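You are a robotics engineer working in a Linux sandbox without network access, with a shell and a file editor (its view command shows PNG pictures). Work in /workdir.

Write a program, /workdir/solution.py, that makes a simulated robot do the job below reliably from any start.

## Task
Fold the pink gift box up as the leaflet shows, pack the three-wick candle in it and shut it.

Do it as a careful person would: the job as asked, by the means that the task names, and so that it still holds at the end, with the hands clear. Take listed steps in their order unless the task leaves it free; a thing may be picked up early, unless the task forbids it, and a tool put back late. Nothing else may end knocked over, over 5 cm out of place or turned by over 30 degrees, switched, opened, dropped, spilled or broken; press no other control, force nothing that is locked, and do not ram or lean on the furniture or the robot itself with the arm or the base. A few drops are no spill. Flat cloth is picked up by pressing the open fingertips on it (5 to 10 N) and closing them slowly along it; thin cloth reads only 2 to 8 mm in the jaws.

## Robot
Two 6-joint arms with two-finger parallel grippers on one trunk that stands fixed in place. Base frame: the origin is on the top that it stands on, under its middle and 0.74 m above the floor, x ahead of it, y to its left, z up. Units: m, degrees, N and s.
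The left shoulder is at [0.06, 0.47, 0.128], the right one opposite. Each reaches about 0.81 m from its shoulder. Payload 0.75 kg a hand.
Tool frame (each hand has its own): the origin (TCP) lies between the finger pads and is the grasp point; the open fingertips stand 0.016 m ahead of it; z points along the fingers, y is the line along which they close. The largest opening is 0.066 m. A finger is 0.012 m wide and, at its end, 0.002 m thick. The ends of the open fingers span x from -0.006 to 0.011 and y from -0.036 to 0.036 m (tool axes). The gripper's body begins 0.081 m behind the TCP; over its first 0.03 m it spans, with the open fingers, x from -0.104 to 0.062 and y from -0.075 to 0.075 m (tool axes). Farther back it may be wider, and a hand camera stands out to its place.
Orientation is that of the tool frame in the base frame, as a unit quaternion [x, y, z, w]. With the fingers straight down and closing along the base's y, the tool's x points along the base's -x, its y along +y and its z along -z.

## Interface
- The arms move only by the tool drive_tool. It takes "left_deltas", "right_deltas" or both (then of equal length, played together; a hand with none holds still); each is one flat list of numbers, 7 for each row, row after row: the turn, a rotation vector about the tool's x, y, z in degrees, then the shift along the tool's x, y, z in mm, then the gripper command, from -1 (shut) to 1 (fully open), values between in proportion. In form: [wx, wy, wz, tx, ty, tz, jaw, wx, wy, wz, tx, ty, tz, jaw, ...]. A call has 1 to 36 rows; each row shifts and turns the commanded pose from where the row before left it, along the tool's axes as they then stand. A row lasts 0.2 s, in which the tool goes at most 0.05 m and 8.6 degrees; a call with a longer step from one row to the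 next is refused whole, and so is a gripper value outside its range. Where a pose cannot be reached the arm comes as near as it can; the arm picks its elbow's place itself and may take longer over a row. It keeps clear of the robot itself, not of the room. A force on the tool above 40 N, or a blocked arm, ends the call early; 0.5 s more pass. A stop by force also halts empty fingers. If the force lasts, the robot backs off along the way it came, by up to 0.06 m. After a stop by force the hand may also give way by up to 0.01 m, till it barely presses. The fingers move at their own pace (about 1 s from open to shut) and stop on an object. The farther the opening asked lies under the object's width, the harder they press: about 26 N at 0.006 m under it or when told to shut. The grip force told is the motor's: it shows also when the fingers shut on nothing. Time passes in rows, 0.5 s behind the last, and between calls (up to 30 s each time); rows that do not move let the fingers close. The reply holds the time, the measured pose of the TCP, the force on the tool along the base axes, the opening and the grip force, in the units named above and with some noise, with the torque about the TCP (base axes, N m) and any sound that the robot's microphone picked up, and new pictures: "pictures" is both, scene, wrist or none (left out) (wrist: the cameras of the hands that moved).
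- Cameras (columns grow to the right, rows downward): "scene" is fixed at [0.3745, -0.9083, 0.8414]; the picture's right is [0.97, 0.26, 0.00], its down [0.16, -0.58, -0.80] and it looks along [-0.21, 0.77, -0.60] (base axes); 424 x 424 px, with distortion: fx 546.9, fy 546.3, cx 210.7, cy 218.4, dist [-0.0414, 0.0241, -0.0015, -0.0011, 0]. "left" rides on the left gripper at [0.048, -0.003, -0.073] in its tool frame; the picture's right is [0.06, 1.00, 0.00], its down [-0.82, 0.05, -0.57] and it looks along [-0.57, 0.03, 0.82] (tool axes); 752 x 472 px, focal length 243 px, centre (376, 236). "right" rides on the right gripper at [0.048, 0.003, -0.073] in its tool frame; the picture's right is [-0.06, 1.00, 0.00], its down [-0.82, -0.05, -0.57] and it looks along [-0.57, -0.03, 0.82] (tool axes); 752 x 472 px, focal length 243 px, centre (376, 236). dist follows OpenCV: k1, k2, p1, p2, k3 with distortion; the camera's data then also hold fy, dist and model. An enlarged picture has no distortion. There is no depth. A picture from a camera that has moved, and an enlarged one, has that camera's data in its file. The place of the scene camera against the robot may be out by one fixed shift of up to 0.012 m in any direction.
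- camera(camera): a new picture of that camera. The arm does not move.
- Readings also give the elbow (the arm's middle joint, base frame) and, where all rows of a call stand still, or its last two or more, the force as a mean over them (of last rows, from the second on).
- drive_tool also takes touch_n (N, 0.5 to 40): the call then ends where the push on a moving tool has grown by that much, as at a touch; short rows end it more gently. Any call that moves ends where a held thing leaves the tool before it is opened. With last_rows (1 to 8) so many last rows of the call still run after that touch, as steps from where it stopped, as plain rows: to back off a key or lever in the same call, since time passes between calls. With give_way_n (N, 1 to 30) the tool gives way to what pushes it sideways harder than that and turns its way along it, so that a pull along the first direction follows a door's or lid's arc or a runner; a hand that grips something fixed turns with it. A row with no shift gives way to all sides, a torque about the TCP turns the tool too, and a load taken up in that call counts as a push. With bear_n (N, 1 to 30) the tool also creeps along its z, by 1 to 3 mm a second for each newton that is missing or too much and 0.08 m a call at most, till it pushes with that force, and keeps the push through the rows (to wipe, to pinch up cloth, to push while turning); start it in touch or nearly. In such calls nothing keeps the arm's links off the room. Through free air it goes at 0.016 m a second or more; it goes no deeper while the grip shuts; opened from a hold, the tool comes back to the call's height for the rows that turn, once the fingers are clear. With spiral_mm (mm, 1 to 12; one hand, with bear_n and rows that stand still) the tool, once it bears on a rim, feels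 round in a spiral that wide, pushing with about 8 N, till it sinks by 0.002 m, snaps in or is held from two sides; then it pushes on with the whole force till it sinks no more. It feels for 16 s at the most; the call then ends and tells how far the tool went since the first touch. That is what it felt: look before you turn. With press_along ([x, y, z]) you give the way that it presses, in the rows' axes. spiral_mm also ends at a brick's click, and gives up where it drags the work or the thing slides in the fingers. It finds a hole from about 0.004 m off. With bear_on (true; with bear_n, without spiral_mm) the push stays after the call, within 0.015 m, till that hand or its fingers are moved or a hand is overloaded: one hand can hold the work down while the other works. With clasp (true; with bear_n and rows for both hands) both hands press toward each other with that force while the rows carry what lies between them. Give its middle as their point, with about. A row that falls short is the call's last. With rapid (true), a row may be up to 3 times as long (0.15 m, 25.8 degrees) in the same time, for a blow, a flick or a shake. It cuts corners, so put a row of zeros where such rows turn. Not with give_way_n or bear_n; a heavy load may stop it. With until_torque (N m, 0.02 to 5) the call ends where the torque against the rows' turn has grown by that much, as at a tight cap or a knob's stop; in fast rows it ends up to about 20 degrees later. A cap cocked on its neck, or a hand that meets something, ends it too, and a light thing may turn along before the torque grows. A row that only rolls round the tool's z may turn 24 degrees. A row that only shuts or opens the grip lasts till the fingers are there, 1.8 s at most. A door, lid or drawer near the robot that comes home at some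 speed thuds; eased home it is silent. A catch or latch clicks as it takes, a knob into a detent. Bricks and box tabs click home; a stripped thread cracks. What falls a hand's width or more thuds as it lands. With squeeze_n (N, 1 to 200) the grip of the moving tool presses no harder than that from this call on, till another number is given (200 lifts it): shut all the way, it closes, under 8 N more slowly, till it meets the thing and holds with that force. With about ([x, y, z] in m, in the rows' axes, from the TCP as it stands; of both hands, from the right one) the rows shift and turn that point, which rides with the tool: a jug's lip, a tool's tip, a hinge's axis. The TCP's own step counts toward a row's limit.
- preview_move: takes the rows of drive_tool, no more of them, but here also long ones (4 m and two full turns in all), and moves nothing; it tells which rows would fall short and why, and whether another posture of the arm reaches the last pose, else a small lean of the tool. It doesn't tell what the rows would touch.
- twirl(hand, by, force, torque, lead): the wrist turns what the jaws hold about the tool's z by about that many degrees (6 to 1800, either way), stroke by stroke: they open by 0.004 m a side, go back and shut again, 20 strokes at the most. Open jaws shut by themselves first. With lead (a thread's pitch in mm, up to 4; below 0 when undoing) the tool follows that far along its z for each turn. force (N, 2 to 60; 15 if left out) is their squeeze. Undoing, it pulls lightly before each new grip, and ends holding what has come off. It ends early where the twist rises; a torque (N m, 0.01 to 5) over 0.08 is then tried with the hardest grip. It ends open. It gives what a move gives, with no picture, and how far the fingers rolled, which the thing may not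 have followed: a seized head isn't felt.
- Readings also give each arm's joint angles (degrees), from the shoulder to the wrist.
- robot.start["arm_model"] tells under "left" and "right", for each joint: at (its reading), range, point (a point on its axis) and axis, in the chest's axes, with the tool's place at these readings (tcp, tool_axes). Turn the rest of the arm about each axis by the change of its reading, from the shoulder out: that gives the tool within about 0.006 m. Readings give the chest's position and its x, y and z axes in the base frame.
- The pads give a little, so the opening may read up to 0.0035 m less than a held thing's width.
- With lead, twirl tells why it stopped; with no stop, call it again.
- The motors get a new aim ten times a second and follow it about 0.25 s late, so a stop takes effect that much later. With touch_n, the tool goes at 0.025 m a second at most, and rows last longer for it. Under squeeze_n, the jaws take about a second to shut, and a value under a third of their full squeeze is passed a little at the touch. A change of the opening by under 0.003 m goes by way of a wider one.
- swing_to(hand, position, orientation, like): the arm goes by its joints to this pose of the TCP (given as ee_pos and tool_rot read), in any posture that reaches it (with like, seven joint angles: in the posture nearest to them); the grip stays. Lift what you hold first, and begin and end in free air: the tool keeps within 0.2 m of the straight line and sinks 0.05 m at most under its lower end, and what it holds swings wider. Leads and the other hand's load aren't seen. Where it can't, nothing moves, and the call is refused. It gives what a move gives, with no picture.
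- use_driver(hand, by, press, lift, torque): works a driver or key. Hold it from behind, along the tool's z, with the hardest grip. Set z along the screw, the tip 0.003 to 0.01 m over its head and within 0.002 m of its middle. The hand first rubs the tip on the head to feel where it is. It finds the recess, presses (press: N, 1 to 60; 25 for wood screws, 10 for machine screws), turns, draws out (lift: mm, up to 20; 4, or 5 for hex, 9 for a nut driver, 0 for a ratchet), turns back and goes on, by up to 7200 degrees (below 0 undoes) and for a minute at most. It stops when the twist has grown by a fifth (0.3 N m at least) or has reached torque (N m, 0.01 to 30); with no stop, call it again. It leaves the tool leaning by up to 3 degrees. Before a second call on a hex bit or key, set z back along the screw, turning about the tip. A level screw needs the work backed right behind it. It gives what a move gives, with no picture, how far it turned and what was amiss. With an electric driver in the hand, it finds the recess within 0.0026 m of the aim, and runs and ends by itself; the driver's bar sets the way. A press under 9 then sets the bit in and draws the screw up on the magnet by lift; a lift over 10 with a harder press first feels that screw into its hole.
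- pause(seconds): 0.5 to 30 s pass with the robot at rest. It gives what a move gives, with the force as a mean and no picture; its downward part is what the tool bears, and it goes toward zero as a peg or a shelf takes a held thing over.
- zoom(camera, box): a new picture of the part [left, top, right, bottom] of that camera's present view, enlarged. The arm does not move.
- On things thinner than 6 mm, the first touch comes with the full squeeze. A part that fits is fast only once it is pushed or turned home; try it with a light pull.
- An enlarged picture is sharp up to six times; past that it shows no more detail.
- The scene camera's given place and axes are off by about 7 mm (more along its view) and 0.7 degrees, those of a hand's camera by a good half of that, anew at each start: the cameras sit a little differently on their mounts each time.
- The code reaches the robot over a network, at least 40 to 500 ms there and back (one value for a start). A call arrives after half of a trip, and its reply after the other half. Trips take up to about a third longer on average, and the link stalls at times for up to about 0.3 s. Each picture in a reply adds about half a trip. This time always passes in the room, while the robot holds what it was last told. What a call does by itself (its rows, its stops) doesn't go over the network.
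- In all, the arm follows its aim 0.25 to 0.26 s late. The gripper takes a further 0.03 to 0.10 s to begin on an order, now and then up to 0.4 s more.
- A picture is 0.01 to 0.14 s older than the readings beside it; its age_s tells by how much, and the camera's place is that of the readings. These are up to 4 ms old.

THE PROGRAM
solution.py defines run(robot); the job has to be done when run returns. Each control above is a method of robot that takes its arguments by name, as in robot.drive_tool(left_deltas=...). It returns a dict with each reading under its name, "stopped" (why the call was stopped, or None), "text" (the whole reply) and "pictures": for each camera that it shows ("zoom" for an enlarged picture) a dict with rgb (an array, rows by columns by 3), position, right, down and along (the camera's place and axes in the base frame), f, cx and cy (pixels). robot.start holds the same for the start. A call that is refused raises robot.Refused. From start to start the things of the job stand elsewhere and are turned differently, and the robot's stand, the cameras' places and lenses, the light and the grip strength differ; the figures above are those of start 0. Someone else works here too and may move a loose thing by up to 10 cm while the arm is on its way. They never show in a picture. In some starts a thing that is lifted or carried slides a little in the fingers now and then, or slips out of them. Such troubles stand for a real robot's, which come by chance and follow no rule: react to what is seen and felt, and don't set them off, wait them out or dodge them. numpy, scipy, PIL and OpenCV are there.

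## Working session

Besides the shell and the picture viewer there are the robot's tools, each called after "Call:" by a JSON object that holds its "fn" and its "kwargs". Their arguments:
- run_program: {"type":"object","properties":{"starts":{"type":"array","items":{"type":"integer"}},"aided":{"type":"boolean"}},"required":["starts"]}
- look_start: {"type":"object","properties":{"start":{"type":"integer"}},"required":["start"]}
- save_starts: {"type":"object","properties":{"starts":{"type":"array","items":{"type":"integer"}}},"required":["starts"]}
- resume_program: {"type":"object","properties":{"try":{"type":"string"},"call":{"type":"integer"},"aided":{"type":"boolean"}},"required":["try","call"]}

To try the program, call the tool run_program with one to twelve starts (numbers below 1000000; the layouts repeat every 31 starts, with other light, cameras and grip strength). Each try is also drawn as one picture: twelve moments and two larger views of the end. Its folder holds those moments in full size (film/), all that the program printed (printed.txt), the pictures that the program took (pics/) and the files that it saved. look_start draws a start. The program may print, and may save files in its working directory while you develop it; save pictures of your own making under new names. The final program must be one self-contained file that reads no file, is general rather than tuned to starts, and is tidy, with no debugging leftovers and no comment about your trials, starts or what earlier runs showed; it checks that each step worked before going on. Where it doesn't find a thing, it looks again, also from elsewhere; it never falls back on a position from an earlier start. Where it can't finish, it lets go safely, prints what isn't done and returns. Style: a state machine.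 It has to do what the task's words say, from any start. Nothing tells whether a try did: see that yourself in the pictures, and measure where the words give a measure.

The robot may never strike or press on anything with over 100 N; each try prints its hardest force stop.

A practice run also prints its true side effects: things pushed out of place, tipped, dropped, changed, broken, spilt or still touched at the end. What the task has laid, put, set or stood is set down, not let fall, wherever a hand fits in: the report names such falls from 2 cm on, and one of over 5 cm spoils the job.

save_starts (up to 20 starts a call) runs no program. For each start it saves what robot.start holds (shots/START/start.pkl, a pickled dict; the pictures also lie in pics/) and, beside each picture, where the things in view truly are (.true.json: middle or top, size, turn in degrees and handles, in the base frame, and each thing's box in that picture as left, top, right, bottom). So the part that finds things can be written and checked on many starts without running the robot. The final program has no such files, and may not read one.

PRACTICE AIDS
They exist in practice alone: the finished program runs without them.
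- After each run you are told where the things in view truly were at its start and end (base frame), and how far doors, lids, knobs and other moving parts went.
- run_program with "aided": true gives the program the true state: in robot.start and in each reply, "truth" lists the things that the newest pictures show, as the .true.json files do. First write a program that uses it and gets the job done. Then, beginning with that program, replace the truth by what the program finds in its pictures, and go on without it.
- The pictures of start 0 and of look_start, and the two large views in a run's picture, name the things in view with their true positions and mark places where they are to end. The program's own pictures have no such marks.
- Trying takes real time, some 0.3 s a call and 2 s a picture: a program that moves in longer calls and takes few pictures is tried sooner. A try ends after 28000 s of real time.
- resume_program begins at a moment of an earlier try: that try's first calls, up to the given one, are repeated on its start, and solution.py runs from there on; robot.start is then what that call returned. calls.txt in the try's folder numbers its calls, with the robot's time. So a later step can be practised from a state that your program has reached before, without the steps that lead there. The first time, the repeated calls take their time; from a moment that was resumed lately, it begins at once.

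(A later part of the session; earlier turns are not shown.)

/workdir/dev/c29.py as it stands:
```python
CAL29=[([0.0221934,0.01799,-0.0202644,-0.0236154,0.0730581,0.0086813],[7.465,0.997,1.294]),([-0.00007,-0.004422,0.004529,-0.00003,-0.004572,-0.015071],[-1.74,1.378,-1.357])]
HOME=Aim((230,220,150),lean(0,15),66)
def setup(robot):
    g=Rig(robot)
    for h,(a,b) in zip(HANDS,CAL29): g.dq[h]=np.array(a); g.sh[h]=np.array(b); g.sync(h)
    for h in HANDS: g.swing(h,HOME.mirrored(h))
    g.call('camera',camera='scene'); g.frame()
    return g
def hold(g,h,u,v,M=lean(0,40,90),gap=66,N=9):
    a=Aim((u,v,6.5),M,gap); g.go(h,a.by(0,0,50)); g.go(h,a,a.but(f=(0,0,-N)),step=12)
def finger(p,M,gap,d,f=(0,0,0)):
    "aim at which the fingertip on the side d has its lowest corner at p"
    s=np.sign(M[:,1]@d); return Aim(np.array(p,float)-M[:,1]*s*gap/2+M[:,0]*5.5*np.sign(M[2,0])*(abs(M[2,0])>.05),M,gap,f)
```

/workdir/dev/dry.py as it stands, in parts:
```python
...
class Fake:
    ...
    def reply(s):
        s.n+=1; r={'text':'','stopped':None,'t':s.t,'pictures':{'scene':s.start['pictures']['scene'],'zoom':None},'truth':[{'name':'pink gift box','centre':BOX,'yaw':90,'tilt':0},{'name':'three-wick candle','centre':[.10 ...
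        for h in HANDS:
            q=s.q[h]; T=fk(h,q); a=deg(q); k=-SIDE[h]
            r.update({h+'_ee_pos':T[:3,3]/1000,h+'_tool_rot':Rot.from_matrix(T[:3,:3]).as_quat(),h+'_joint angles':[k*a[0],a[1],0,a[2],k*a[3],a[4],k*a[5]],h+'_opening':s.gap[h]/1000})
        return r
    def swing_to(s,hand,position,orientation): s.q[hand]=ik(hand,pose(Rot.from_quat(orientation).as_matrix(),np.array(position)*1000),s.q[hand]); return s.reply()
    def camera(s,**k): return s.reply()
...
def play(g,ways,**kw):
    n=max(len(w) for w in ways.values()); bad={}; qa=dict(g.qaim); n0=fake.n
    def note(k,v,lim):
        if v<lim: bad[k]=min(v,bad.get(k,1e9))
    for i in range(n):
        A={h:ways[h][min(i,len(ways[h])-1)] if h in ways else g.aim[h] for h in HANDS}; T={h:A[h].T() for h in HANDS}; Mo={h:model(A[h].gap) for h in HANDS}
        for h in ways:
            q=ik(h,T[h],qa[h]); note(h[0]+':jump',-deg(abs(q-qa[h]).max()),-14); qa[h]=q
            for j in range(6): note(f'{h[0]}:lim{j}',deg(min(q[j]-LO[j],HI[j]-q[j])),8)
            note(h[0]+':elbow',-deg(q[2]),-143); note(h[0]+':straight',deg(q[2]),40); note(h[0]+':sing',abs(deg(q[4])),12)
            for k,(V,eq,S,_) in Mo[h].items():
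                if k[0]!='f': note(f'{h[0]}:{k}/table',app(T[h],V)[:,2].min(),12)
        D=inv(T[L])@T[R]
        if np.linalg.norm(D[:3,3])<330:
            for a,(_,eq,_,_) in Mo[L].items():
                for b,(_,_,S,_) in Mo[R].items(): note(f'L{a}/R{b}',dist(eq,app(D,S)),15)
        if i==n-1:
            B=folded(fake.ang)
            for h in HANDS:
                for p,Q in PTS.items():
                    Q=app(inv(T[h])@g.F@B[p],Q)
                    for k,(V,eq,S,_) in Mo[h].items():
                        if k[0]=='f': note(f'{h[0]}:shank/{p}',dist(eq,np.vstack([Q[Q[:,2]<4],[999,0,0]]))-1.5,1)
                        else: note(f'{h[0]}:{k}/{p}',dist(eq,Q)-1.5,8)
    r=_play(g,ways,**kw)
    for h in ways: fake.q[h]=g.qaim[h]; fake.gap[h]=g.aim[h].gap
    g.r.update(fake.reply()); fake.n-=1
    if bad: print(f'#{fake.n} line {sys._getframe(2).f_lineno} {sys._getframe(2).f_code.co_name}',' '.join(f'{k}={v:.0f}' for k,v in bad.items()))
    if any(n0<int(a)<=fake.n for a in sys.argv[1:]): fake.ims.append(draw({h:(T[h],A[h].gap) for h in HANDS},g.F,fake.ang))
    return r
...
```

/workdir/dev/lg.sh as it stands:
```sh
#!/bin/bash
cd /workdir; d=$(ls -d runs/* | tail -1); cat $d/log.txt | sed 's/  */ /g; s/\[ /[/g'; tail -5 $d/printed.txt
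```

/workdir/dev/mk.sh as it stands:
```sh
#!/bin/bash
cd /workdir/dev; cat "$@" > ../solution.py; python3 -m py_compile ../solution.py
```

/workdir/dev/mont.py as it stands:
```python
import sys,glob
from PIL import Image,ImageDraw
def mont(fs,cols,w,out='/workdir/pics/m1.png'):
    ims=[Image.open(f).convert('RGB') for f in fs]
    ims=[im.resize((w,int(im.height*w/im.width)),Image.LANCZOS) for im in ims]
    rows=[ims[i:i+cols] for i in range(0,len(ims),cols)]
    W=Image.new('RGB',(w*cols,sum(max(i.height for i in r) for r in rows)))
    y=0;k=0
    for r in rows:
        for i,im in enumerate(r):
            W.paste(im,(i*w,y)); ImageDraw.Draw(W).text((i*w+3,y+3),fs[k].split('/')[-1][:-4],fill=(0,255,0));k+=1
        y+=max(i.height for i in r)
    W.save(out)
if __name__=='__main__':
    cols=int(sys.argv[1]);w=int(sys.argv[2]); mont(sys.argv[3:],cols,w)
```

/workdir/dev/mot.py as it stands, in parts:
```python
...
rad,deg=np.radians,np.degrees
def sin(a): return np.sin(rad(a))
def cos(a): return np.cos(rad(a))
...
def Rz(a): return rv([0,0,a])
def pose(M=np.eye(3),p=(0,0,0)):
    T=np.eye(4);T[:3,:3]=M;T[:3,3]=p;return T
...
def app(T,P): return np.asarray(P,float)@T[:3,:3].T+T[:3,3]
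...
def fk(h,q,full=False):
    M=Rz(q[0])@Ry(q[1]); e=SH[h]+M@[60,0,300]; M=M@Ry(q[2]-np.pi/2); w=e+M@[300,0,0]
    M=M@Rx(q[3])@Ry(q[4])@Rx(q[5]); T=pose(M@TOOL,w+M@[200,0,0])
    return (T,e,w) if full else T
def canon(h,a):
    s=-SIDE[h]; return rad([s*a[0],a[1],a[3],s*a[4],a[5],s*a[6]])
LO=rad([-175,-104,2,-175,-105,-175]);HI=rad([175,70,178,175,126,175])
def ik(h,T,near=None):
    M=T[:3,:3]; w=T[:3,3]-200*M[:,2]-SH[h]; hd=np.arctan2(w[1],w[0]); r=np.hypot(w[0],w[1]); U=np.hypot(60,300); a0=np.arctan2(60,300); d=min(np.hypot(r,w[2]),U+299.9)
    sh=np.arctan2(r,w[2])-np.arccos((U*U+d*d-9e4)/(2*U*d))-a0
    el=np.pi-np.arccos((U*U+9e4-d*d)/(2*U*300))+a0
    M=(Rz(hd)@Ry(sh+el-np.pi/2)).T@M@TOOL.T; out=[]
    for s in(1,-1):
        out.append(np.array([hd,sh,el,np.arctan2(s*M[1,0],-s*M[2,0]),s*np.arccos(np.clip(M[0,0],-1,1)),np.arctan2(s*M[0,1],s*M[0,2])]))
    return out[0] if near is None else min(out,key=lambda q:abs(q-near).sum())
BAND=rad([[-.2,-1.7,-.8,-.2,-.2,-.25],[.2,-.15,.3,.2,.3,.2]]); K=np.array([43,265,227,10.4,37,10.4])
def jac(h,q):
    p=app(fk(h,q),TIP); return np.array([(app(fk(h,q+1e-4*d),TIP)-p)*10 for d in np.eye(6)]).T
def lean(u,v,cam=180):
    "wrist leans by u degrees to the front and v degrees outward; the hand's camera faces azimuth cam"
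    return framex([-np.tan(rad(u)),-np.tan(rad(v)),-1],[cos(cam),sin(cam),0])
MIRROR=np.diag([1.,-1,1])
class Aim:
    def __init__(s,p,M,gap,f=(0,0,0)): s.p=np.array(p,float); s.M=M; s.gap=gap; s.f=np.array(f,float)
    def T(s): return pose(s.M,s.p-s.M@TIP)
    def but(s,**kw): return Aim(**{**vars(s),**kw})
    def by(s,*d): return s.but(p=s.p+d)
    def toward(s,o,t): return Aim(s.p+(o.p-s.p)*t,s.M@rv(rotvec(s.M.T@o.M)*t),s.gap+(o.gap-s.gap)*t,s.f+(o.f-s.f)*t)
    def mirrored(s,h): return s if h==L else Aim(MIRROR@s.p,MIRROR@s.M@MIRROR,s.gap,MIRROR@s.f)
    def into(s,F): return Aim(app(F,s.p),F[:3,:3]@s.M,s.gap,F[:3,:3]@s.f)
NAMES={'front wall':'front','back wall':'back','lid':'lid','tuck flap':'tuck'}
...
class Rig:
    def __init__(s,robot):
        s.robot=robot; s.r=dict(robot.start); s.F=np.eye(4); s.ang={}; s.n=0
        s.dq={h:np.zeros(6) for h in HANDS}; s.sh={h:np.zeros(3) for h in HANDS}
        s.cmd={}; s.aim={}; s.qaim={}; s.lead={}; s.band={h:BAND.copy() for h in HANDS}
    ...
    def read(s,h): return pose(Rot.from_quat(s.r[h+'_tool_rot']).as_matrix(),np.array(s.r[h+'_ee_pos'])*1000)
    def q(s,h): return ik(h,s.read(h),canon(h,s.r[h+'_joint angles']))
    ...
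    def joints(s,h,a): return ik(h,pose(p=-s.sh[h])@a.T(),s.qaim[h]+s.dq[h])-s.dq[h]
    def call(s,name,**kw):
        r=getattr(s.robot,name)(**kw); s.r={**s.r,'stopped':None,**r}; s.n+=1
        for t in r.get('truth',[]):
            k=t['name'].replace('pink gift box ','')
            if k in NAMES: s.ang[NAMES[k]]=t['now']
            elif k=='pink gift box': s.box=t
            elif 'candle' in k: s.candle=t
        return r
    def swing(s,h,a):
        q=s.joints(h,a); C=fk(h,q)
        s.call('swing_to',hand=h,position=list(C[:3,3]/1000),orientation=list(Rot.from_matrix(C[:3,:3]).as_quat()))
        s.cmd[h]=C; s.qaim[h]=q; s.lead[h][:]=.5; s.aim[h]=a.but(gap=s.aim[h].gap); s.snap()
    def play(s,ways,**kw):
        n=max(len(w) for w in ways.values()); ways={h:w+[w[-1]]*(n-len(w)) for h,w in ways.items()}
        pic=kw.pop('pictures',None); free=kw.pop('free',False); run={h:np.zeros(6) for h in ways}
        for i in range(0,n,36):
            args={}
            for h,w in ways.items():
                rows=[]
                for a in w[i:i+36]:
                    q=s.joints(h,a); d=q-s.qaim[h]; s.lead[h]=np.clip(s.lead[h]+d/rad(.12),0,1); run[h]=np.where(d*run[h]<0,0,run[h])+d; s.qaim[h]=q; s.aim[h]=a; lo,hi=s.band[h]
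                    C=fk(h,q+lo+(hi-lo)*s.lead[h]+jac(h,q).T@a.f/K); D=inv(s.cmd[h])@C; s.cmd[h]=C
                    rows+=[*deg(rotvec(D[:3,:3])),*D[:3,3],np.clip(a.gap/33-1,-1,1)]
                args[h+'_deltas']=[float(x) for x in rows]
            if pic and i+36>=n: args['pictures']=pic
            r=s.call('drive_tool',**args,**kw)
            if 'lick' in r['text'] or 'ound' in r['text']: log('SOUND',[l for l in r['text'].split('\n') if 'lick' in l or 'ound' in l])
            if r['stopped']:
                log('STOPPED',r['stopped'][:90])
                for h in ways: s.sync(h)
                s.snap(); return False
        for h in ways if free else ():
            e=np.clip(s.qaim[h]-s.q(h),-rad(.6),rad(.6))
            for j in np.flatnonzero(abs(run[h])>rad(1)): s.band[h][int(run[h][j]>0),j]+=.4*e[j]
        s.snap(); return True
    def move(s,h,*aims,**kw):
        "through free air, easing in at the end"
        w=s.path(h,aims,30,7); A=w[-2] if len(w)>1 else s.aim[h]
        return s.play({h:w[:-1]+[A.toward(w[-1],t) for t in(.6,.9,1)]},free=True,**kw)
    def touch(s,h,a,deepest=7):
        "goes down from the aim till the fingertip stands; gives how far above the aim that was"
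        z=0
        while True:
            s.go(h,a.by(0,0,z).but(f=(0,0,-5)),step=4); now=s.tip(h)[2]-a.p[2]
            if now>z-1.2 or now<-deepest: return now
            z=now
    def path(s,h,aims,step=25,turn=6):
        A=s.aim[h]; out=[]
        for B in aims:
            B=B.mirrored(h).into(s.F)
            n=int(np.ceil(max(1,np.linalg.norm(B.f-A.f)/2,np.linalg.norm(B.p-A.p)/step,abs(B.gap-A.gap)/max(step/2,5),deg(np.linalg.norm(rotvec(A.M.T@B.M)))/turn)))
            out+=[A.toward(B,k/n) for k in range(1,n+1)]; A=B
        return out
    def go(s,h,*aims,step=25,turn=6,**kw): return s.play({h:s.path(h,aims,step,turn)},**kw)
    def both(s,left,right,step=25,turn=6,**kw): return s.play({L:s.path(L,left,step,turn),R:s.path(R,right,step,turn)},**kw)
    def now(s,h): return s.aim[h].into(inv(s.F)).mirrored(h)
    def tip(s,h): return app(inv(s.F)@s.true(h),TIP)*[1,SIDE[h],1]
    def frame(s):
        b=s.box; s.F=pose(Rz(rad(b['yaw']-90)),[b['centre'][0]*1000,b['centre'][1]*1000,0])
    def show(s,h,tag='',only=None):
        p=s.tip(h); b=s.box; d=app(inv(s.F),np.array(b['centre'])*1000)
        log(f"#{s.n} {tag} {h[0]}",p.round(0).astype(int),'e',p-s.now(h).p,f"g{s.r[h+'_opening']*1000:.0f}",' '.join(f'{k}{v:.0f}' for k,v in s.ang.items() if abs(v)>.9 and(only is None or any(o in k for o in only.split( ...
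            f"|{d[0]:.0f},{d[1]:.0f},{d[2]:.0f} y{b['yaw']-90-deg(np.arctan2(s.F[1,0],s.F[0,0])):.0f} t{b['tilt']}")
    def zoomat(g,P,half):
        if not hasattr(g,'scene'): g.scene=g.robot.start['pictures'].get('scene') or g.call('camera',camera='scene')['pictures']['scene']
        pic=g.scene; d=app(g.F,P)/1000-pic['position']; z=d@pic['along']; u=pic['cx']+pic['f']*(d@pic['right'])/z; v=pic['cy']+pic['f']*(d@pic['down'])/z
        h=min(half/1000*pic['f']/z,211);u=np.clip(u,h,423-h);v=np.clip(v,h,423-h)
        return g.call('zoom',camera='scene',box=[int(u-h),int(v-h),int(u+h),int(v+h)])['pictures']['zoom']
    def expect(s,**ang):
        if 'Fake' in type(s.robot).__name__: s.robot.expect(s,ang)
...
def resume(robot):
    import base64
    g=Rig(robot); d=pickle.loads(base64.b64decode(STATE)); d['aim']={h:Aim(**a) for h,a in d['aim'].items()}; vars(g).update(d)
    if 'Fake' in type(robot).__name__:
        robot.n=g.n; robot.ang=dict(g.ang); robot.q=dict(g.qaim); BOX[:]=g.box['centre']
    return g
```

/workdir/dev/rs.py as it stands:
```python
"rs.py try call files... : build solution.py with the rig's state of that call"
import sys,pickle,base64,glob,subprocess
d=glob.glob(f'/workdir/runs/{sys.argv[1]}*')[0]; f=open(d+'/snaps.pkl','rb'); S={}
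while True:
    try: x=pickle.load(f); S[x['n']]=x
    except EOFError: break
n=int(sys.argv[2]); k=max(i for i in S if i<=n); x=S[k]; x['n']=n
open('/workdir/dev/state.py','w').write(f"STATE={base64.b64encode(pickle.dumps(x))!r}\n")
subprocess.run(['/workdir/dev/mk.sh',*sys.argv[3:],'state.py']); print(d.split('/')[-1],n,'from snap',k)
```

Call:
{"fn": "run_program", "kwargs": {"starts": [29], "aided": true}}

```text
start 29: the program ran to its end; ended at 57 s after 38 calls; force stops 0; side effects: gift mailer is still touched; picture: runs/021_start29/film.png
truly, at the start (base frame, m): pink gift box middle [0.222, -0.014, 0.002], turned 89.0 degrees; three-wick candle middle [0.108, 0.269, 0.017], turned 28.0 degrees; pink gift box inside top [0.218, -0.014, 0.003], turned 89.0 degrees; pink gift box left front ear middle [0.3, -0.123, 0.002], turned to -0.0 degrees (shut 90.0, open 0.0); pink gift box front wall middle [0.302, -0.014, 0.002], turned to 0.0 degrees (shut 90.0, open 0.0); pink gift box left outer wall middle [0.22, -0.129, 0.002], turned to -0.0 degrees (shut 90.0, open 0.0); pink gift box left wall top middle [0.22, -0.158, 0.002], turned to 0.0 degrees (shut 90.0, open 0.0); pink gift box right front ear middle [0.302, 0.094, 0.002], turned to -0.0 degrees (shut 90.0, open 0.0); pink gift box left inner wall middle [0.22, -0.188, 0.002], turned to 0.0 degrees (shut 90.0, open 0.0); pink gift box left back ear middle [0.141, -0.121, 0.002], turned to 0.0 degrees (shut 90.0, open 0.0); pink gift box right outer wall middle [0.223, 0.101, 0.002], turned to -0.0 degrees (shut 90.0, open 0.0); pink gift box back wall middle [0.141, -0.013, 0.002], turned to -0.0 degrees (shut 90.0, open 0.0); pink gift box right inner wall middle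 [0.223, 0.161, 0.002], turned to 0.0 degrees (shut 90.0, open 0.0); pink gift box right wall top middle [0.223, 0.131, 0.002], turned to 0.0 degrees (shut 90.0, open 0.0); pink gift box right back ear middle [0.143, 0.096, 0.002], turned to 0.0 degrees (shut 90.0, open 0.0); pink gift box left lid wing middle [0.06, -0.108, 0.002], turned to 0.0 degrees (shut 90.0, open 0.0)
truly, at the end (base frame, m): pink gift box middle [0.225, -0.017, 0.002], turned 87.0 degrees; three-wick candle middle [0.108, 0.269, 0.017], turned 28.0 degrees; pink gift box inside top [0.221, -0.016, 0.003], turned 87.0 degrees; pink gift box right back ear middle [0.151, 0.096, 0.002], turned to 0.0 degrees (shut 90.0, open 0.0); pink gift box front wall middle [0.305, -0.021, 0.002], turned to 0.2 degrees (shut 90.0, open 0.0); pink gift box right outer wall middle [0.231, 0.098, 0.002], turned to 0.1 degrees (shut 90.0, open 0.0); pink gift box right front ear middle [0.31, 0.088, 0.002], turned to 0.0 degrees (shut 90.0, open 0.0); pink gift box right lid wing middle [0.07, 0.087, 0.002], turned to 0.1 degrees (shut 90.0, open 0.0); pink gift box right wall top middle [0.232, 0.128, 0.002], turned to -0.0 degrees (shut 90.0, open 0.0); pink gift box back wall middle [0.145, -0.013, 0.002], turned to 0.0 degrees (shut 90.0, open 0.0); pink gift box right inner wall middle [0.234, 0.157, 0.002], turned to -0.0 degrees (shut 90.0, open 0.0); pink gift box lid middle [0.066, -0.009, 0.002], turned to -0.0 degrees (shut 90.0, open 0.0); pink gift box left outer wall middle [0.219, -0.132, 0.002], turned to 0.2 degrees (shut 90.0, open 0.0); pink gift box left front ear middle [0.299, -0.129, 0.002], turned to -0.0 degrees (shut 90.0, open 0.0); pink gift box left back ear middle [0.141, -0.121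, 0.002], turned to 0.0 degrees (shut 90.0, open 0.0); pink gift box left wall top middle [0.218, -0.161, 0.002], turned to -0.0 degrees (shut 90.0, open 0.0)
truly, parts that move: pink gift box left front ear turns from 90 (shut) to 0 (open) degrees: -0 at the start, -0 to -0 on the way, -0 at the end; pink gift box front wall turns from 90 (shut) to 0 (open) degrees: 0 at the start, 0 to 0.2 on the way, 0.2 at the end; pink gift box left outer wall turns from 90 (shut) to 0 (open) degrees: -0 at the start, -0 to 0.2 on the way, 0.2 at the end; pink gift box left wall top turns from 90 (shut) to 0 (open) degrees: 0 at the start, 0 to 0 on the way, -0 at the end; pink gift box right front ear turns from 90 (shut) to 0 (open) degrees: -0 at the start, -0 to -0 on the way, 0 at the end; pink gift box left inner wall turns from 90 (shut) to 0 (open) degrees: 0 at the start, 0 to 0 on the way, 0 at the end; pink gift box left back ear turns from 90 (shut) to 0 (open) degrees: 0 at the start, 0 to 0 on the way, 0 at the end; pink gift box right outer wall turns from 90 (shut) to 0 (open) degrees: -0 at the start, -0 to 0.1 on the way, 0.1 at the end
```

```bash
cd /workdir; dev/lg.sh | sed ':a;N;$!ba;s/\n\([-0-9]\)/ \1/g'; d=$(ls -d runs/* | tail -1); python3 dev/mont.py 3 500 $d/pics/0[0-9][1-9]_left.png $d/pics/0[1-9]0_left.png
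```

```text
#5 hold r [17 -48 5] e [-2.7 2.2 -1.9] g66 |-1,-0,2 y0 t0
#7 outer l [-112 99 9] e [-0.9 -0. -0.1] g0 |0,-0,2 y0 t0
#9 down -0.7 l [-114 102 2] e [-2.5 2.6 -0. ] g0 |0,-0,2 y0 t0
#10 push l [-101 104 2] e [4.1 4.4 0.1] g0 |1,-1,2 y0 t0
#11 1.5 l [-100 104 2] e [5.1 5. -1.2] g0 |2,-1,2 y-1 t0 0.0 0.5 -0.0
#12 3 l [-100 103 3] e [5.5 3.9 -1.8] g0 |2,-1,2 y-1 t0 0.0 0.3 -0.0
#13 4.5 l [-100 103 4] e [5.6 3.2 -2.5] g0 bearL2 |2,-2,2 y0 t0 0.0 1.8 -0.0
#14 6 l [-99 102 5] e [5.8 2.9 -2.5] g0 bearL4 |2,-2,2 y0 t0 0.4 4.4 -0.0
#15 8 l [-99 102 8] e [5.9 2.8 -1.8] g0 bearL7 back2 |2,-2,2 y0 t0 1.9 7.2 -0.0
#18 tip l [-113 99 8] e [-1.3 -0.1 0.4] g0 |0,0,2 y0 t0
#20 down -0.7 l [-113 102 1] e [-2. 3.2 0. ] g0 |0,0,2 y0 t0
#21 push l [-101 101 4] e [3.9 1.9 2.8] g0 |1,0,2 y-1 t0
#22 1.5 l [-90 103 5] e [14.7 3.9 2.9] g0 |1,0,2 y-1 t0 0.0 0.0 0.0
#23 3 l [-90 104 5] e [15.1 5.5 1.3] g0 |1,0,2 y-1 t0 0.0 0.0 0.0
#24 4.5 l [-90 103 6] e [14.7 4.5 0.7] g0 |1,0,2 y-1 t0 0.0 0.0 0.0
#25 6 l [-91 103 8] e [14.4 3.8 1.6] g0 |1,0,2 y-1 t0 0.0 0.0 -0.0
#26 8 l [-91 101 10] e [13.8 2.4 1. ] g0 |1,0,2 y-1 t0 0.0 0.0 -0.0
#29 pad l [-77 101 13] e [1.2 2.1 -1.5] g65 |0,0,2 y0 t0
#31 down -1.8 l [-77 103 6] e [0.5 4.6 -0.1] g65 |0,0,2 y0 t0
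#32 push l [-68 101 7] e [4.1 2.3 0.6] g66 |0,0,2 y0 t0
#33 1.5 l [-66 101 7] e [5.5 2. -0.8] g66 |1,-1,2 y-1 t0 0.0 0.1 -0.0
#34 3 l [-66 100 8] e [5.7 1.6 -1.2] g66 |1,-1,2 y-1 t0 0.0 0.3 -0.0
#35 4.5 l [-66 101 10] e [6.5 2.3 -1.2] g66 |1,-1,2 y-1 t0 0.0 -0.0 -0.0
#36 6 l [-56 103 12] e [15.7 4.4 -0.2] g65 |1,-1,2 y-1 t0 0.0 0.0 -0.0
#37 8 l [-56 104 15] e [15.6 4.9 0.2] g65 |1,-1,2 y-1 t0 0.0 0.0 -0.0Traceback (most recent call last):
  File "/workdir/dev/mont.py", line 15, in <module>
    cols=int(sys.argv[1]);w=int(sys.argv[2]); mont(sys.argv[3:],cols,w)
                                              ~~~~^^^^^^^^^^^^^^^^^^^^^
  File "/workdir/dev/mont.py", line 4, in mont
    ims=[Image.open(f).convert('RGB') for f in fs]
         ~~~~~~~~~~^^^
    fp = builtins.open(filename, "rb")
FileNotFoundError: [Errno 2] No such file or directory: 'runs/021_start29/pics/0[1-9]0_left.png'
```

```bash
cd /workdir/dev
cat > e8.py <<'E'
def run(robot):
    g=setup(robot)
    hold(g,R,20,-60,lean(0,45,90),N=16); g.show(R,'hold'); g.frame()
    M=lean(-8,28,72); P=lambda u,v,w,f=(0,0,0):finger((u,v,w),M,66,(-1,0,0),f)
    g.move(L,P(-110,102,40)); g.move(L,P(-110,102,6))
    z=g.touch(L,P(-110,102,1))+1; g.show(L,f'down {z:.1f}')
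    arc=lambda a,F=6:P(-54-50*cos(a),93,z+50*sin(a),(F*cos(a),0,-F*sin(a)*.7))
    g.go(L,P(-106,93,z),arc(0),step=3,pictures='wrist'); g.show(L,'push')
    for a in(8,20,32,44,56):
        g.go(L,arc(a-6),arc(a),step=2,pictures='scene'); g.expect(back=a); g.show(L,a)
    g.zoomat((-90,60,40),130)
    g.go(L,arc(56,0),arc(40,0).by(-8,15,0),arc(40,0).by(-10,70,50),pictures='scene'); g.expect(back=25); g.show(L,'free')
    g.zoomat((-90,60,40),130)
E
./mk.sh mot.py geo.py c29.py e8.py; python3 dry.py
```

```text
calls 17 time 30
```

Call:
{"fn": "run_program", "kwargs": {"starts": [29], "aided": true}}

```text
start 29: the program ran to its end; ended at 37 s after 18 calls; force stops 0; side effects: gift mailer is still touched; picture: runs/022_start29/film.png
truly, at the start (base frame, m): pink gift box middle [0.222, -0.014, 0.002], turned 89.0 degrees; three-wick candle middle [0.108, 0.269, 0.017], turned 28.0 degrees; pink gift box inside top [0.218, -0.014, 0.003], turned 89.0 degrees; pink gift box left front ear middle [0.3, -0.123, 0.002], turned to -0.0 degrees (shut 90.0, open 0.0); pink gift box front wall middle [0.302, -0.014, 0.002], turned to 0.0 degrees (shut 90.0, open 0.0); pink gift box left outer wall middle [0.22, -0.129, 0.002], turned to -0.0 degrees (shut 90.0, open 0.0); pink gift box left wall top middle [0.22, -0.158, 0.002], turned to 0.0 degrees (shut 90.0, open 0.0); pink gift box right front ear middle [0.302, 0.094, 0.002], turned to -0.0 degrees (shut 90.0, open 0.0); pink gift box left inner wall middle [0.22, -0.188, 0.002], turned to 0.0 degrees (shut 90.0, open 0.0); pink gift box left back ear middle [0.141, -0.121, 0.002], turned to 0.0 degrees (shut 90.0, open 0.0); pink gift box right outer wall middle [0.223, 0.101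, 0.002], turned to -0.0 degrees (shut 90.0, open 0.0); pink gift box back wall middle [0.141, -0.013, 0.002], turned to -0.0 degrees (shut 90.0, open 0.0); pink gift box right inner wall middle [0.223, 0.161, 0.002], turned to 0.0 degrees (shut 90.0, open 0.0); pink gift box right wall top middle [0.223, 0.131, 0.002], turned to 0.0 degrees (shut 90.0, open 0.0); pink gift box right back ear middle [0.143, 0.096, 0.002], turned to 0.0 degrees (shut 90.0, open 0.0); pink gift box left lid wing middle [0.06, -0.108, 0.002], turned to 0.0 degrees (shut 90.0, open 0.0)
truly, at the end (base frame, m): pink gift box middle [0.225, -0.018, 0.002], turned 86.0 degrees; three-wick candle middle [0.108, 0.269, 0.017], turned 28.0 degrees; pink gift box inside top [0.221, -0.018, 0.003], turned 86.0 degrees; pink gift box right outer wall middle [0.233, 0.097, 0.002], turned to 0.6 degrees (shut 90.0, open 0.0); pink gift box front wall middle [0.305, -0.023, 0.002], turned to 0.4 degrees (shut 90.0, open 0.0); pink gift box right front ear middle [0.311, 0.085, 0.002], turned to 0.1 degrees (shut 90.0, open 0.0); pink gift box right wall top middle [0.235, 0.127, 0.002], turned to -0.0 degrees (shut 90.0, open 0.0); pink gift box back wall middle [0.145, -0.013, 0.002], turned to 0.0 degrees (shut 90.0, open 0.0); pink gift box right back ear middle [0.153, 0.095, 0.002], turned to 0.0 degrees (shut 90.0, open 0.0); pink gift box right inner wall middle [0.237, 0.156, 0.002], turned to -0.0 degrees (shut 90.0, open 0.0); pink gift box right lid wing middle [0.071, 0.088, 0.002], turned to 0.1 degrees (shut 90.0, open 0.0); pink gift box left outer wall middle [0.218, -0.133, 0.002], turned to 0.2 degrees (shut 90.0, open 0.0); pink gift box left front ear middle [0.297, -0.131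, 0.002], turned to 0.0 degrees (shut 90.0, open 0.0); pink gift box lid middle [0.066, -0.008, 0.002], turned to -0.0 degrees (shut 90.0, open 0.0); pink gift box left back ear middle [0.139, -0.121, 0.002], turned to 0.0 degrees (shut 90.0, open 0.0); pink gift box left wall top middle [0.216, -0.163, 0.002], turned to -0.1 degrees (shut 90.0, open 0.0)
truly, parts that move: pink gift box left front ear turns from 90 (shut) to 0 (open) degrees: -0 at the start, -0 to -0 on the way, 0 at the end; pink gift box front wall turns from 90 (shut) to 0 (open) degrees: 0 at the start, 0 to 0.4 on the way, 0.4 at the end; pink gift box left outer wall turns from 90 (shut) to 0 (open) degrees: -0 at the start, -0 to 0.2 on the way, 0.2 at the end; pink gift box left wall top turns from 90 (shut) to 0 (open) degrees: 0 at the start, -0.1 to 0 on the way, -0.1 at the end; pink gift box right front ear turns from 90 (shut) to 0 (open) degrees: -0 at the start, -0 to 0.1 on the way, 0.1 at the end; pink gift box left inner wall turns from 90 (shut) to 0 (open) degrees: 0 at the start, 0 to 0 on the way, 0 at the end; pink gift box left back ear turns from 90 (shut) to 0 (open) degrees: 0 at the start, 0 to 0 on the way, 0 at the end; pink gift box right outer wall turns from 90 (shut) to 0 (open) degrees: -0 at the start, -0 to 0.6 on the way, 0.6 at the end
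```

```bash
cd /workdir; dev/lg.sh; d=$(ls -d runs/* | tail -1); python3 dev/mont.py 3 450 $d/pics/*zoom.png
```

```text
#5 hold r [17 -57 5] e [-2.5 3.1 -2. ] g66 |-1,-0,2 y0 t0
#9 down -1.9 l [-83 92 10] e [-0.8 4.1 -0.1] g66 |0,-1,2 y0 t0
#10 push l [-67 84 10] e [9.5 5.1 0.3] g66 |3,-2,2 y-1 t0
#11 8 l [-63 85 12] e [13.1 6.1 -4.5] g66 bearL3 back2 |4,-3,2 y-2 t0
#12 20 l [-61 86 21] e [12.1 7.1 -5.3] g66 bearL13 back9 lid-2 |4,-4,2 y-3 t0
#13 32 l [-47 87 32] e [21.6 8.6 -4.3] g66 |4,-4,2 y-3 t0
#14 44 l [-43 88 40] e [19. 8.9 -4.5] g66 |4,-4,2 y-3 t0
#15 56 l [-40 87 47] e [14.5 8.3 -4.2] g66 |4,-4,2 y-3 t0
#17 free l [-74 148 92] e [0.7 -0.2 0.4] g66 |4,-4,2 y-3 t0
```

```bash
cd /workdir/dev; python3 - <<'E'
s=open('mot.py').read()
s=s.replace("""    p=app(fk(h,q),TIP); return np.array([(app(fk(h,q+1e-4*d),TIP)-p)*10 for d in np.eye(6)]).T""",
"""    T=fk(h,q); J=[]
    for d in np.eye(6):
        D=(fk(h,q+1e-5*d)-T)*1e5; W=D[:3,:3]@T[:3,:3].T; J.append([*app(D,TIP),W[2,1],W[0,2],W[1,0]])
    return np.array(J).T/1000""")
s=s.replace("jac(h,q).T@a.f/K","jac(h,q).T@np.r_[a.f,a.m]/K")
s=s.replace("def __init__(s,p,M,gap,f=(0,0,0)): s.p","def __init__(s,p,M,gap,f=(0,0,0),m=(0,0,0)): s.m=np.array(m,float); s.p")
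s=s.replace("s.f+(o.f-s.f)*t)","s.f+(o.f-s.f)*t,s.m+(o.m-s.m)*t)").replace("s.gap,MIRROR@s.f)","s.gap,MIRROR@s.f,-MIRROR@s.m)").replace("s.gap,F[:3,:3]@s.f)","s.gap,F[:3,:3]@s.f,F[:3,:3]@s.m)")
s=s.replace("    def both(s,","""    def work(s,h,*aims,step=8,turn=4,**kw):
        "moves one hand while the other, which holds the card down, takes up its push"
        w=s.path(h,aims,step,turn); o=s.aim[OTHER[h]]; held=[]
        for a in w:
            f=-.8*a.f*[1,1,0]; held.append(o.but(f=[*f[:2],o.f[2]],m=[0,0,np.cross(a.p-o.p,f)[2]]))
        return s.play({h:w,OTHER[h]:held},**kw)
    def both(s,""")
open('mot.py','w').write(s)
E
cat > e8.py <<'E'
def prise(g,h,u,edge,path,F=2.5):
    M=lean(0,10,180); P=lambda v,w,f=(0,0,0):finger((u,v,w),M,66,(0,1,0),f)
    g.move(h,P(edge+7,40)); g.move(h,P(edge+7,6))
    z=g.touch(h,P(edge+7,1))+1; g.show(h,f'down {z:.1f}')
    g.go(h,P(edge+4,z)); g.work(h,P(edge,z,(0,-F,0)),step=2); g.show(h,'push')
    for v,w in path:
        g.work(h,P(v,z+w,(0,-F,-F*w/(v-85)*.5)),step=2,pictures='scene'); g.show(h,w)
    v,w=path[-1]; g.work(h,P(v+2,z+w),P(edge+10,z+w*.6)); g.go(h,P(edge+12,50),pictures='scene'); g.show(h,'free')
    return z
def run(robot):
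    g=setup(robot)
    hold(g,R,20,-20,lean(0,45,90),N=14); g.show(R,'hold'); g.frame()
    prise(g,L,-74,134,[(85+49*cos(a),49*sin(a)) for a in(10,22,34)])
    g.frame(); M=lean(0,58,0); P=lambda u,v,w,f=(0,0,0):finger((u,v,w),M,66,(0,1,0),f)
    g.move(L,P(-80,150,50)); g.move(L,P(-80,145,8)); g.show(L,'spat')
    g.go(L,P(-80,140,3),step=3); g.show(L,'low')
    g.go(L,P(-82,125,3),P(-88,105,3),step=4,pictures='scene'); g.show(L,'in')
    g.go(L,P(-92,95,5),P(-94,90,10),step=3,pictures='scene'); g.show(L,'in')
    g.go(L,P(-94,78,14),step=3,pictures='scene'); g.expect(back=17); g.show(L,'under')
    g.zoomat((-90,80,40),100)
    for a in(35,55,75,95):
        M=lean(0,58,0)@Rz(-rad(min(90,(a-17)*1.3))); r=42
        g.work(L,finger((-54-r*cos(a)-1.5*sin(a),74,1.5+r*sin(a)-1.5*cos(a)),M,66,(-sin(a),0,-cos(a))),step=4,pictures='scene'); g.expect(back=a); g.show(L,a)
    g.zoomat((-50,40,80),170)
E
./mk.sh mot.py geo.py c29.py e8.py; python3 dry.py
```

```text
#16 line 216 run l:elbow=-154 l:jump=-344 l:lim3=-2
#17 line 216 run l:elbow=-155
#18 line 217 run l:elbow=-154
#19 line 218 run l:elbow=-153
#20 line 219 run l:elbow=-147
#21 line 220 run l:elbow=-145
#24 line 224 run l:lim5=8
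#25 line 224 run l:lim5=-5 l:jump=-356
#26 line 224 run l:shank/wingL=-2
calls 27 time 51
```

```bash
cd /workdir/dev; python3 - <<'E'
s=open('mot.py').read()
s=s.replace("""        q=s.joints(h,a); C=fk(h,q)
        s.call('swing_to',hand=h,""","""        a=a.mirrored(h).into(s.F); s.qaim[h]=ik(h,a.T()); q=s.joints(h,a); C=fk(h,q); k=-SIDE[h]; d=deg(q)
        s.call('swing_to',hand=h,like=[float(x) for x in(k*d[0],d[1],0,d[2],k*d[3],d[4],k*d[5])],""")
s=s.replace("return out[0] if near is None else","return min(out,key=lambda q:abs(q[3])) if near is None else")
open('mot.py','w').write(s)
s=open('dry.py').read()
s=s.replace("def swing_to(s,hand,position,orientation): s.q[hand]=ik(hand,pose(Rot.from_quat(orientation).as_matrix(),np.array(position)*1000),s.q[hand]); return s.reply()","def swing_to(s,hand,like,**k): s.q[hand]=canon(hand,like); s.t+=2.5; print('  swing',hand,deg(s.q[hand]).round()) if (s.q[hand]<LO).any() or (s.q[hand]>HI).any() or 'q' in sys.argv else 0; return s.reply()")
s=s.replace("for a in sys.argv[1:])","for a in sys.argv[1:] if a.isdigit())").replace("-deg(q[2]),-143","-deg(q[2]),-152")
open('dry.py','w').write(s)
s=open('c29.py').read().replace("HOME.mirrored(h)","HOME"); open('c29.py','w').write(s)
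s=open('e8.py').read().replace("M=lean(0,10,180)","M=lean(0,10,0)").replace("g.move(h,P(edge+7,40))","g.swing(h,P(edge+7,100))").replace("g.move(L,P(-80,150,50))","g.move(L,g.now(L).by(0,0,50)); g.swing(L,P(-80,140,100))"); open('e8.py','w').write(s)
E
./mk.sh mot.py geo.py c29.py e8.py; python3 dry.py q
```

```text
  swing left [-51. -19. 123.  -9.  60. -46.]
  swing right [ 48. -17. 121.  11.  66.  45.]
  swing left [-79.   0. 111.  -1.  55. 103.]
  swing left [-70. -20. 149.  75. -23.  29.]
#18 line 216 run l:jump=-15 l:elbow=-155
#19 line 217 run l:elbow=-154
#20 line 218 run l:elbow=-153
#27 line 224 run l:shank/wingL=-2
calls 28 time 54
```

Call:
{"fn": "run_program", "kwargs": {"starts": [29], "aided": true}}

```text
start 29: the program ran to its end; ended at 56 s after 29 calls; force stops 1, the hardest at 40 N; side effects: none; picture: runs/023_start29/film.png
truly, at the start (base frame, m): pink gift box middle [0.222, -0.014, 0.002], turned 89.0 degrees; three-wick candle middle [0.108, 0.269, 0.017], turned 28.0 degrees; pink gift box inside top [0.218, -0.014, 0.003], turned 89.0 degrees; pink gift box left front ear middle [0.3, -0.123, 0.002], turned to -0.0 degrees (shut 90.0, open 0.0); pink gift box front wall middle [0.302, -0.014, 0.002], turned to 0.0 degrees (shut 90.0, open 0.0); pink gift box left outer wall middle [0.22, -0.129, 0.002], turned to -0.0 degrees (shut 90.0, open 0.0); pink gift box left wall top middle [0.22, -0.158, 0.002], turned to 0.0 degrees (shut 90.0, open 0.0); pink gift box right front ear middle [0.302, 0.094, 0.002], turned to -0.0 degrees (shut 90.0, open 0.0); pink gift box left inner wall middle [0.22, -0.188, 0.002], turned to 0.0 degrees (shut 90.0, open 0.0); pink gift box left back ear middle [0.141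, -0.121, 0.002], turned to 0.0 degrees (shut 90.0, open 0.0); pink gift box right outer wall middle [0.223, 0.101, 0.002], turned to -0.0 degrees (shut 90.0, open 0.0); pink gift box back wall middle [0.141, -0.013, 0.002], turned to -0.0 degrees (shut 90.0, open 0.0); pink gift box right inner wall middle [0.223, 0.161, 0.002], turned to 0.0 degrees (shut 90.0, open 0.0); pink gift box right wall top middle [0.223, 0.131, 0.002], turned to 0.0 degrees (shut 90.0, open 0.0); pink gift box right back ear middle [0.143, 0.096, 0.002], turned to 0.0 degrees (shut 90.0, open 0.0); pink gift box left lid wing middle [0.06, -0.108, 0.002], turned to 0.0 degrees (shut 90.0, open 0.0)
truly, at the end (base frame, m): pink gift box middle [0.231, -0.025, 0.002], turned 96.0 degrees; three-wick candle middle [0.107, 0.27, 0.017], turned 28.0 degrees; pink gift box inside top [0.227, -0.026, 0.003], turned 96.0 degrees; pink gift box right outer wall middle [0.219, 0.089, 0.002], turned to 0.2 degrees (shut 90.0, open 0.0); pink gift box front wall middle [0.311, -0.017, 0.002], turned to 0.2 degrees (shut 90.0, open 0.0); pink gift box right wall top middle [0.215, 0.119, 0.002], turned to -0.0 degrees (shut 90.0, open 0.0); pink gift box right back ear middle [0.141, 0.074, 0.002], turned to 1.0 degrees (shut 90.0, open 0.0); pink gift box back wall middle [0.151, -0.034, 0.002], turned to 0.0 degrees (shut 90.0, open 0.0); pink gift box right inner wall middle [0.212, 0.148, 0.002], turned to -0.0 degrees (shut 90.0, open 0.0); pink gift box right front ear middle [0.298, 0.091, 0.002], turned to 0.0 degrees (shut 90.0, open 0.0); pink gift box left outer wall middle [0.243, -0.14, 0.002], turned to 0.0 degrees (shut 90.0, open 0.0); pink gift box left front ear middle [0.321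, -0.125, 0.002], turned to 0.1 degrees (shut 90.0, open 0.0); pink gift box right lid wing middle [0.061, 0.053, 0.002], turned to 0.0 degrees (shut 90.0, open 0.0); pink gift box left back ear middle [0.164, -0.142, 0.002], turned to 0.4 degrees (shut 90.0, open 0.0); pink gift box left wall top middle [0.247, -0.169, 0.002], turned to -0.0 degrees (shut 90.0, open 0.0); pink gift box lid middle [0.072, -0.042, 0.002], turned to -0.0 degrees (shut 90.0, open 0.0)
truly, parts that move: pink gift box left front ear turns from 90 (shut) to 0 (open) degrees: -0 at the start, -0 to 0.1 on the way, 0.1 at the end; pink gift box front wall turns from 90 (shut) to 0 (open) degrees: 0 at the start, 0 to 0.2 on the way, 0.2 at the end; pink gift box left outer wall turns from 90 (shut) to 0 (open) degrees: -0 at the start, -0 to 0.3 on the way, 0 at the end; pink gift box left wall top turns from 90 (shut) to 0 (open) degrees: 0 at the start, 0 to 0 on the way, -0 at the end; pink gift box right front ear turns from 90 (shut) to 0 (open) degrees: -0 at the start, -0 to -0 on the way, 0 at the end; pink gift box left inner wall turns from 90 (shut) to 0 (open) degrees: 0 at the start, 0 to 0 on the way, 0 at the end; pink gift box left back ear turns from 90 (shut) to 0 (open) degrees: 0 at the start, 0 to 0.4 on the way, 0.4 at the end; pink gift box right outer wall turns from 90 (shut) to 0 (open) degrees: -0 at the start, -0 to 0.9 on the way, 0.2 at the end
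```

```bash
cd /workdir; dev/lg.sh; d=$(ls -d runs/* | tail -1); python3 dev/mont.py 3 450 $d/pics/*zoom.png
```

```text
#5 hold r [17 -18 5] e [-2.8 2.5 -1.6] g66 |-1,-0,2 y0 t0
#9 down -1.4 l [-74 112 4] e [-0.5 3.5 0. ] g66 |0,-0,2 y0 t0
#11 push l [-76 99 5] e [-2.3 -2.9 0.7] g66 |0,-0,2 y0 t0
#12 8.508760705679586 l [-76 98 12] e [-2.3 -2.5 -0.5] g66 bearL8 |0,-0,2 y0 t0
#13 18.35572307737969 l [-76 94 23] e [-2.2 -3.8 0.2] g66 |0,-0,2 y0 t0
#14 27.400452270066598 l [-76 89 32] e [-2.4 -4.2 0.3] g66 |0,-0,2 y0 t0
#16 free l [-74 114 55] e [0.1 0.1 -1.2] g66 |0,-0,2 y0 t0
#19 spat l [-79 126 42] e [1.4 -1.8 5.6] g66 |0,-0,2 y0 t0
#20 low l [-78 120 34] e [1.9 -2.5 2.6] g66 |0,-1,2 y0 t0
STOPPED stopped in row 7 (right hand): the force on the tool passed its limit at 40 N (the reading
#21 in l [-81 108 30] e [-0. -0. 0.] g66 |3,-3,2 y2 t0
#22 in l [-91 71 45] e [3.4 -2. 6.7] g66 bearL1 |10,-11,2 y7 t0
#23 under l [-92 60 46] e [2.1 -0.2 4. ] g66 bearL1 |10,-11,2 y7 t0
#25 35 l [-78 56 59] e [3.2 -0.8 7.5] g66 bearL1 |10,-11,2 y7 t0
#26 55 l [-55 59 66] e [2.4 -1.3 8.9] g66 bearL1 |10,-11,2 y7 t0
#27 75 l [-34 66 58] e [2. -0.7 5.2] g66 bearL1 |10,-11,2 y7 t0
#28 95 l [-18 69 54] e [1.3 -2.1 6.2] g66 bearL1 |10,-11,2 y7 t0
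```

```bash
cd /workdir/dev; python3 - <<'E'
s=open('e8.py').read()
a=s.index('    g.go(h,P(edge+4,z))'); b=s.index('def run')
s=s[:a]+'''    g.go(h,P(edge+4,z)); g.work(h,P(edge-3,z,(0,-F,0)),step=2); d=g.tip(h)[1]-g.now(h).p[1]-3; g.show(h,f'push {d:.1f}')
    for v,w in path:
        g.work(h,P(v+d,z+w,(0,-F,-F*w/(v-85)*.5)),step=2,pictures='scene'); g.show(h,round(w))
    v,w=path[-1]; g.work(h,P(v+2+d,z+w),P(edge+10,z+w*.6)); g.go(h,P(edge+12,90),pictures='scene'); g.show(h,'free')
    return z
'''+s[b:]
a=s.index('def run'); t=s[a:].replace('(g,R,','(g,X,').replace('(R,','(X,').replace('(g,L,','(g,R,').replace('(L,','(R,').replace('(L)','(R)').replace('X,','L,').replace('N=14','N=11').replace("g.move(R,g.now(R).by(0,0,50)); ","").replace("(-90,80,40)","(-90,-80,40)").replace("(-50,40,80)","(-50,-40,80)")
s=(s[:a]+t).replace('F=2.5','F=3.5').replace("    g.frame(); M=lean(0,58,0)","    if g.ang.get('bearR',9)<6: return\n    g.frame(); M=lean(0,58,0)")
open('e8.py','w').write(s)
E
./mk.sh mot.py geo.py c29.py e8.py; python3 dry.py q
```

```text
  swing left [-51. -19. 123.  -9.  60. -46.]
  swing right [ 48. -17. 121.  11.  66.  45.]
  swing right [  75.   -3.  115.    3.   59. -106.]
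  swing right [ 62. -24. 152. -85. -23. -20.]
#17 line 217 run r:jump=-19 r:elbow=-159
#18 line 218 run r:elbow=-159
#19 line 219 run r:elbow=-158
#20 line 220 run r:elbow=-153
#26 line 225 run r:shank/wingR=-2
calls 27 time 53
```

Call:
{"fn": "run_program", "kwargs": {"starts": [29], "aided": true}}

```text
start 29: the program ran to its end; ended at 55 s after 28 calls; force stops 0; side effects: gift mailer is still touched; gift mailer back is still touched; gift mailer flap is still touched; gift mailer left back ear is still touched; picture: runs/024_start29/film.png
truly, at the start (base frame, m): pink gift box middle [0.222, -0.014, 0.002], turned 89.0 degrees; three-wick candle middle [0.108, 0.269, 0.017], turned 28.0 degrees; pink gift box inside top [0.218, -0.014, 0.003], turned 89.0 degrees; pink gift box left front ear middle [0.3, -0.123, 0.002], turned to -0.0 degrees (shut 90.0, open 0.0); pink gift box front wall middle [0.302, -0.014, 0.002], turned to 0.0 degrees (shut 90.0, open 0.0); pink gift box left outer wall middle [0.22, -0.129, 0.002], turned to -0.0 degrees (shut 90.0, open 0.0); pink gift box left wall top middle [0.22, -0.158, 0.002], turned to 0.0 degrees (shut 90.0, open 0.0); pink gift box right front ear middle [0.302, 0.094, 0.002], turned to -0.0 degrees (shut 90.0, open 0.0); pink gift box left inner wall middle [0.22, -0.188, 0.002], turned to 0.0 degrees (shut 90.0, open 0.0); pink gift box left back ear middle [0.141, -0.121, 0.002], turned to 0.0 degrees (shut 90.0, open 0.0); pink gift box right outer wall middle [0.223, 0.101, 0.002], turned to -0.0 degrees (shut 90.0, open 0.0); pink gift box back wall middle [0.141, -0.013, 0.002], turned to -0.0 degrees (shut 90.0, open 0.0); pink gift box right inner wall middle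 [0.223, 0.161, 0.002], turned to 0.0 degrees (shut 90.0, open 0.0); pink gift box right wall top middle [0.223, 0.131, 0.002], turned to 0.0 degrees (shut 90.0, open 0.0); pink gift box right back ear middle [0.143, 0.096, 0.002], turned to 0.0 degrees (shut 90.0, open 0.0); pink gift box left lid wing middle [0.06, -0.108, 0.002], turned to 0.0 degrees (shut 90.0, open 0.0)
truly, at the end (base frame, m): pink gift box middle [0.232, -0.004, 0.002], turned 85.0 degrees; three-wick candle middle [0.108, 0.269, 0.017], turned 28.0 degrees; pink gift box inside top [0.228, -0.004, 0.003], turned 85.0 degrees; pink gift box left back ear middle [0.171, -0.105, 0.029], turned to 26.8 degrees (shut 90.0, open 0.0); pink gift box left outer wall middle [0.222, -0.119, 0.002], turned to 0.2 degrees (shut 90.0, open 0.0); pink gift box front wall middle [0.312, -0.011, 0.002], turned to 0.4 degrees (shut 90.0, open 0.0); pink gift box back wall middle [0.17, 0.001, 0.027], turned to 72.7 degrees (shut 90.0, open 0.0); pink gift box left wall top middle [0.219, -0.148, 0.002], turned to -0.0 degrees (shut 90.0, open 0.0); pink gift box left lid wing middle [0.102, -0.089, 0.041], turned to 0.0 degrees (shut 90.0, open 0.0); pink gift box left inner wall middle [0.216, -0.177, 0.002], turned to -0.0 degrees (shut 90.0, open 0.0); pink gift box left front ear middle [0.301, -0.119, 0.002], turned to 0.0 degrees (shut 90.0, open 0.0); pink gift box right outer wall middle [0.242, 0.111, 0.002], turned to 0.7 degrees (shut 90.0, open 0.0); pink gift box lid middle [0.111, 0.007, 0.041], turned to -84.4 degrees (shut 90.0, open 0.0); pink gift box right front ear middle [0.32, 0.097, 0.002], turned to 0.0 degrees (shut 90.0, open 0.0); pink gift box right back ear middle [0.18, 0.109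, 0.026], turned to 0.0 degrees (shut 90.0, open 0.0); pink gift box right wall top middle [0.245, 0.14, 0.002], turned to -0.1 degrees (shut 90.0, open 0.0)
truly, parts that move: pink gift box left front ear turns from 90 (shut) to 0 (open) degrees: -0 at the start, -0 to 0.1 on the way, 0 at the end; pink gift box front wall turns from 90 (shut) to 0 (open) degrees: 0 at the start, 0 to 0.4 on the way, 0.4 at the end; pink gift box left outer wall turns from 90 (shut) to 0 (open) degrees: -0 at the start, -0 to 0.5 on the way, 0.2 at the end; pink gift box left wall top turns from 90 (shut) to 0 (open) degrees: 0 at the start, 0 to 0 on the way, -0 at the end; pink gift box right front ear turns from 90 (shut) to 0 (open) degrees: -0 at the start, -0 to -0 on the way, 0 at the end; pink gift box left inner wall turns from 90 (shut) to 0 (open) degrees: 0 at the start, 0 to 0 on the way, -0 at the end; pink gift box left back ear turns from 90 (shut) to 0 (open) degrees: 0 at the start, 0 to 38.9 on the way, 26.8 at the end; pink gift box right outer wall turns from 90 (shut) to 0 (open) degrees: -0 at the start, -0 to 0.7 on the way, 0.7 at the end
```

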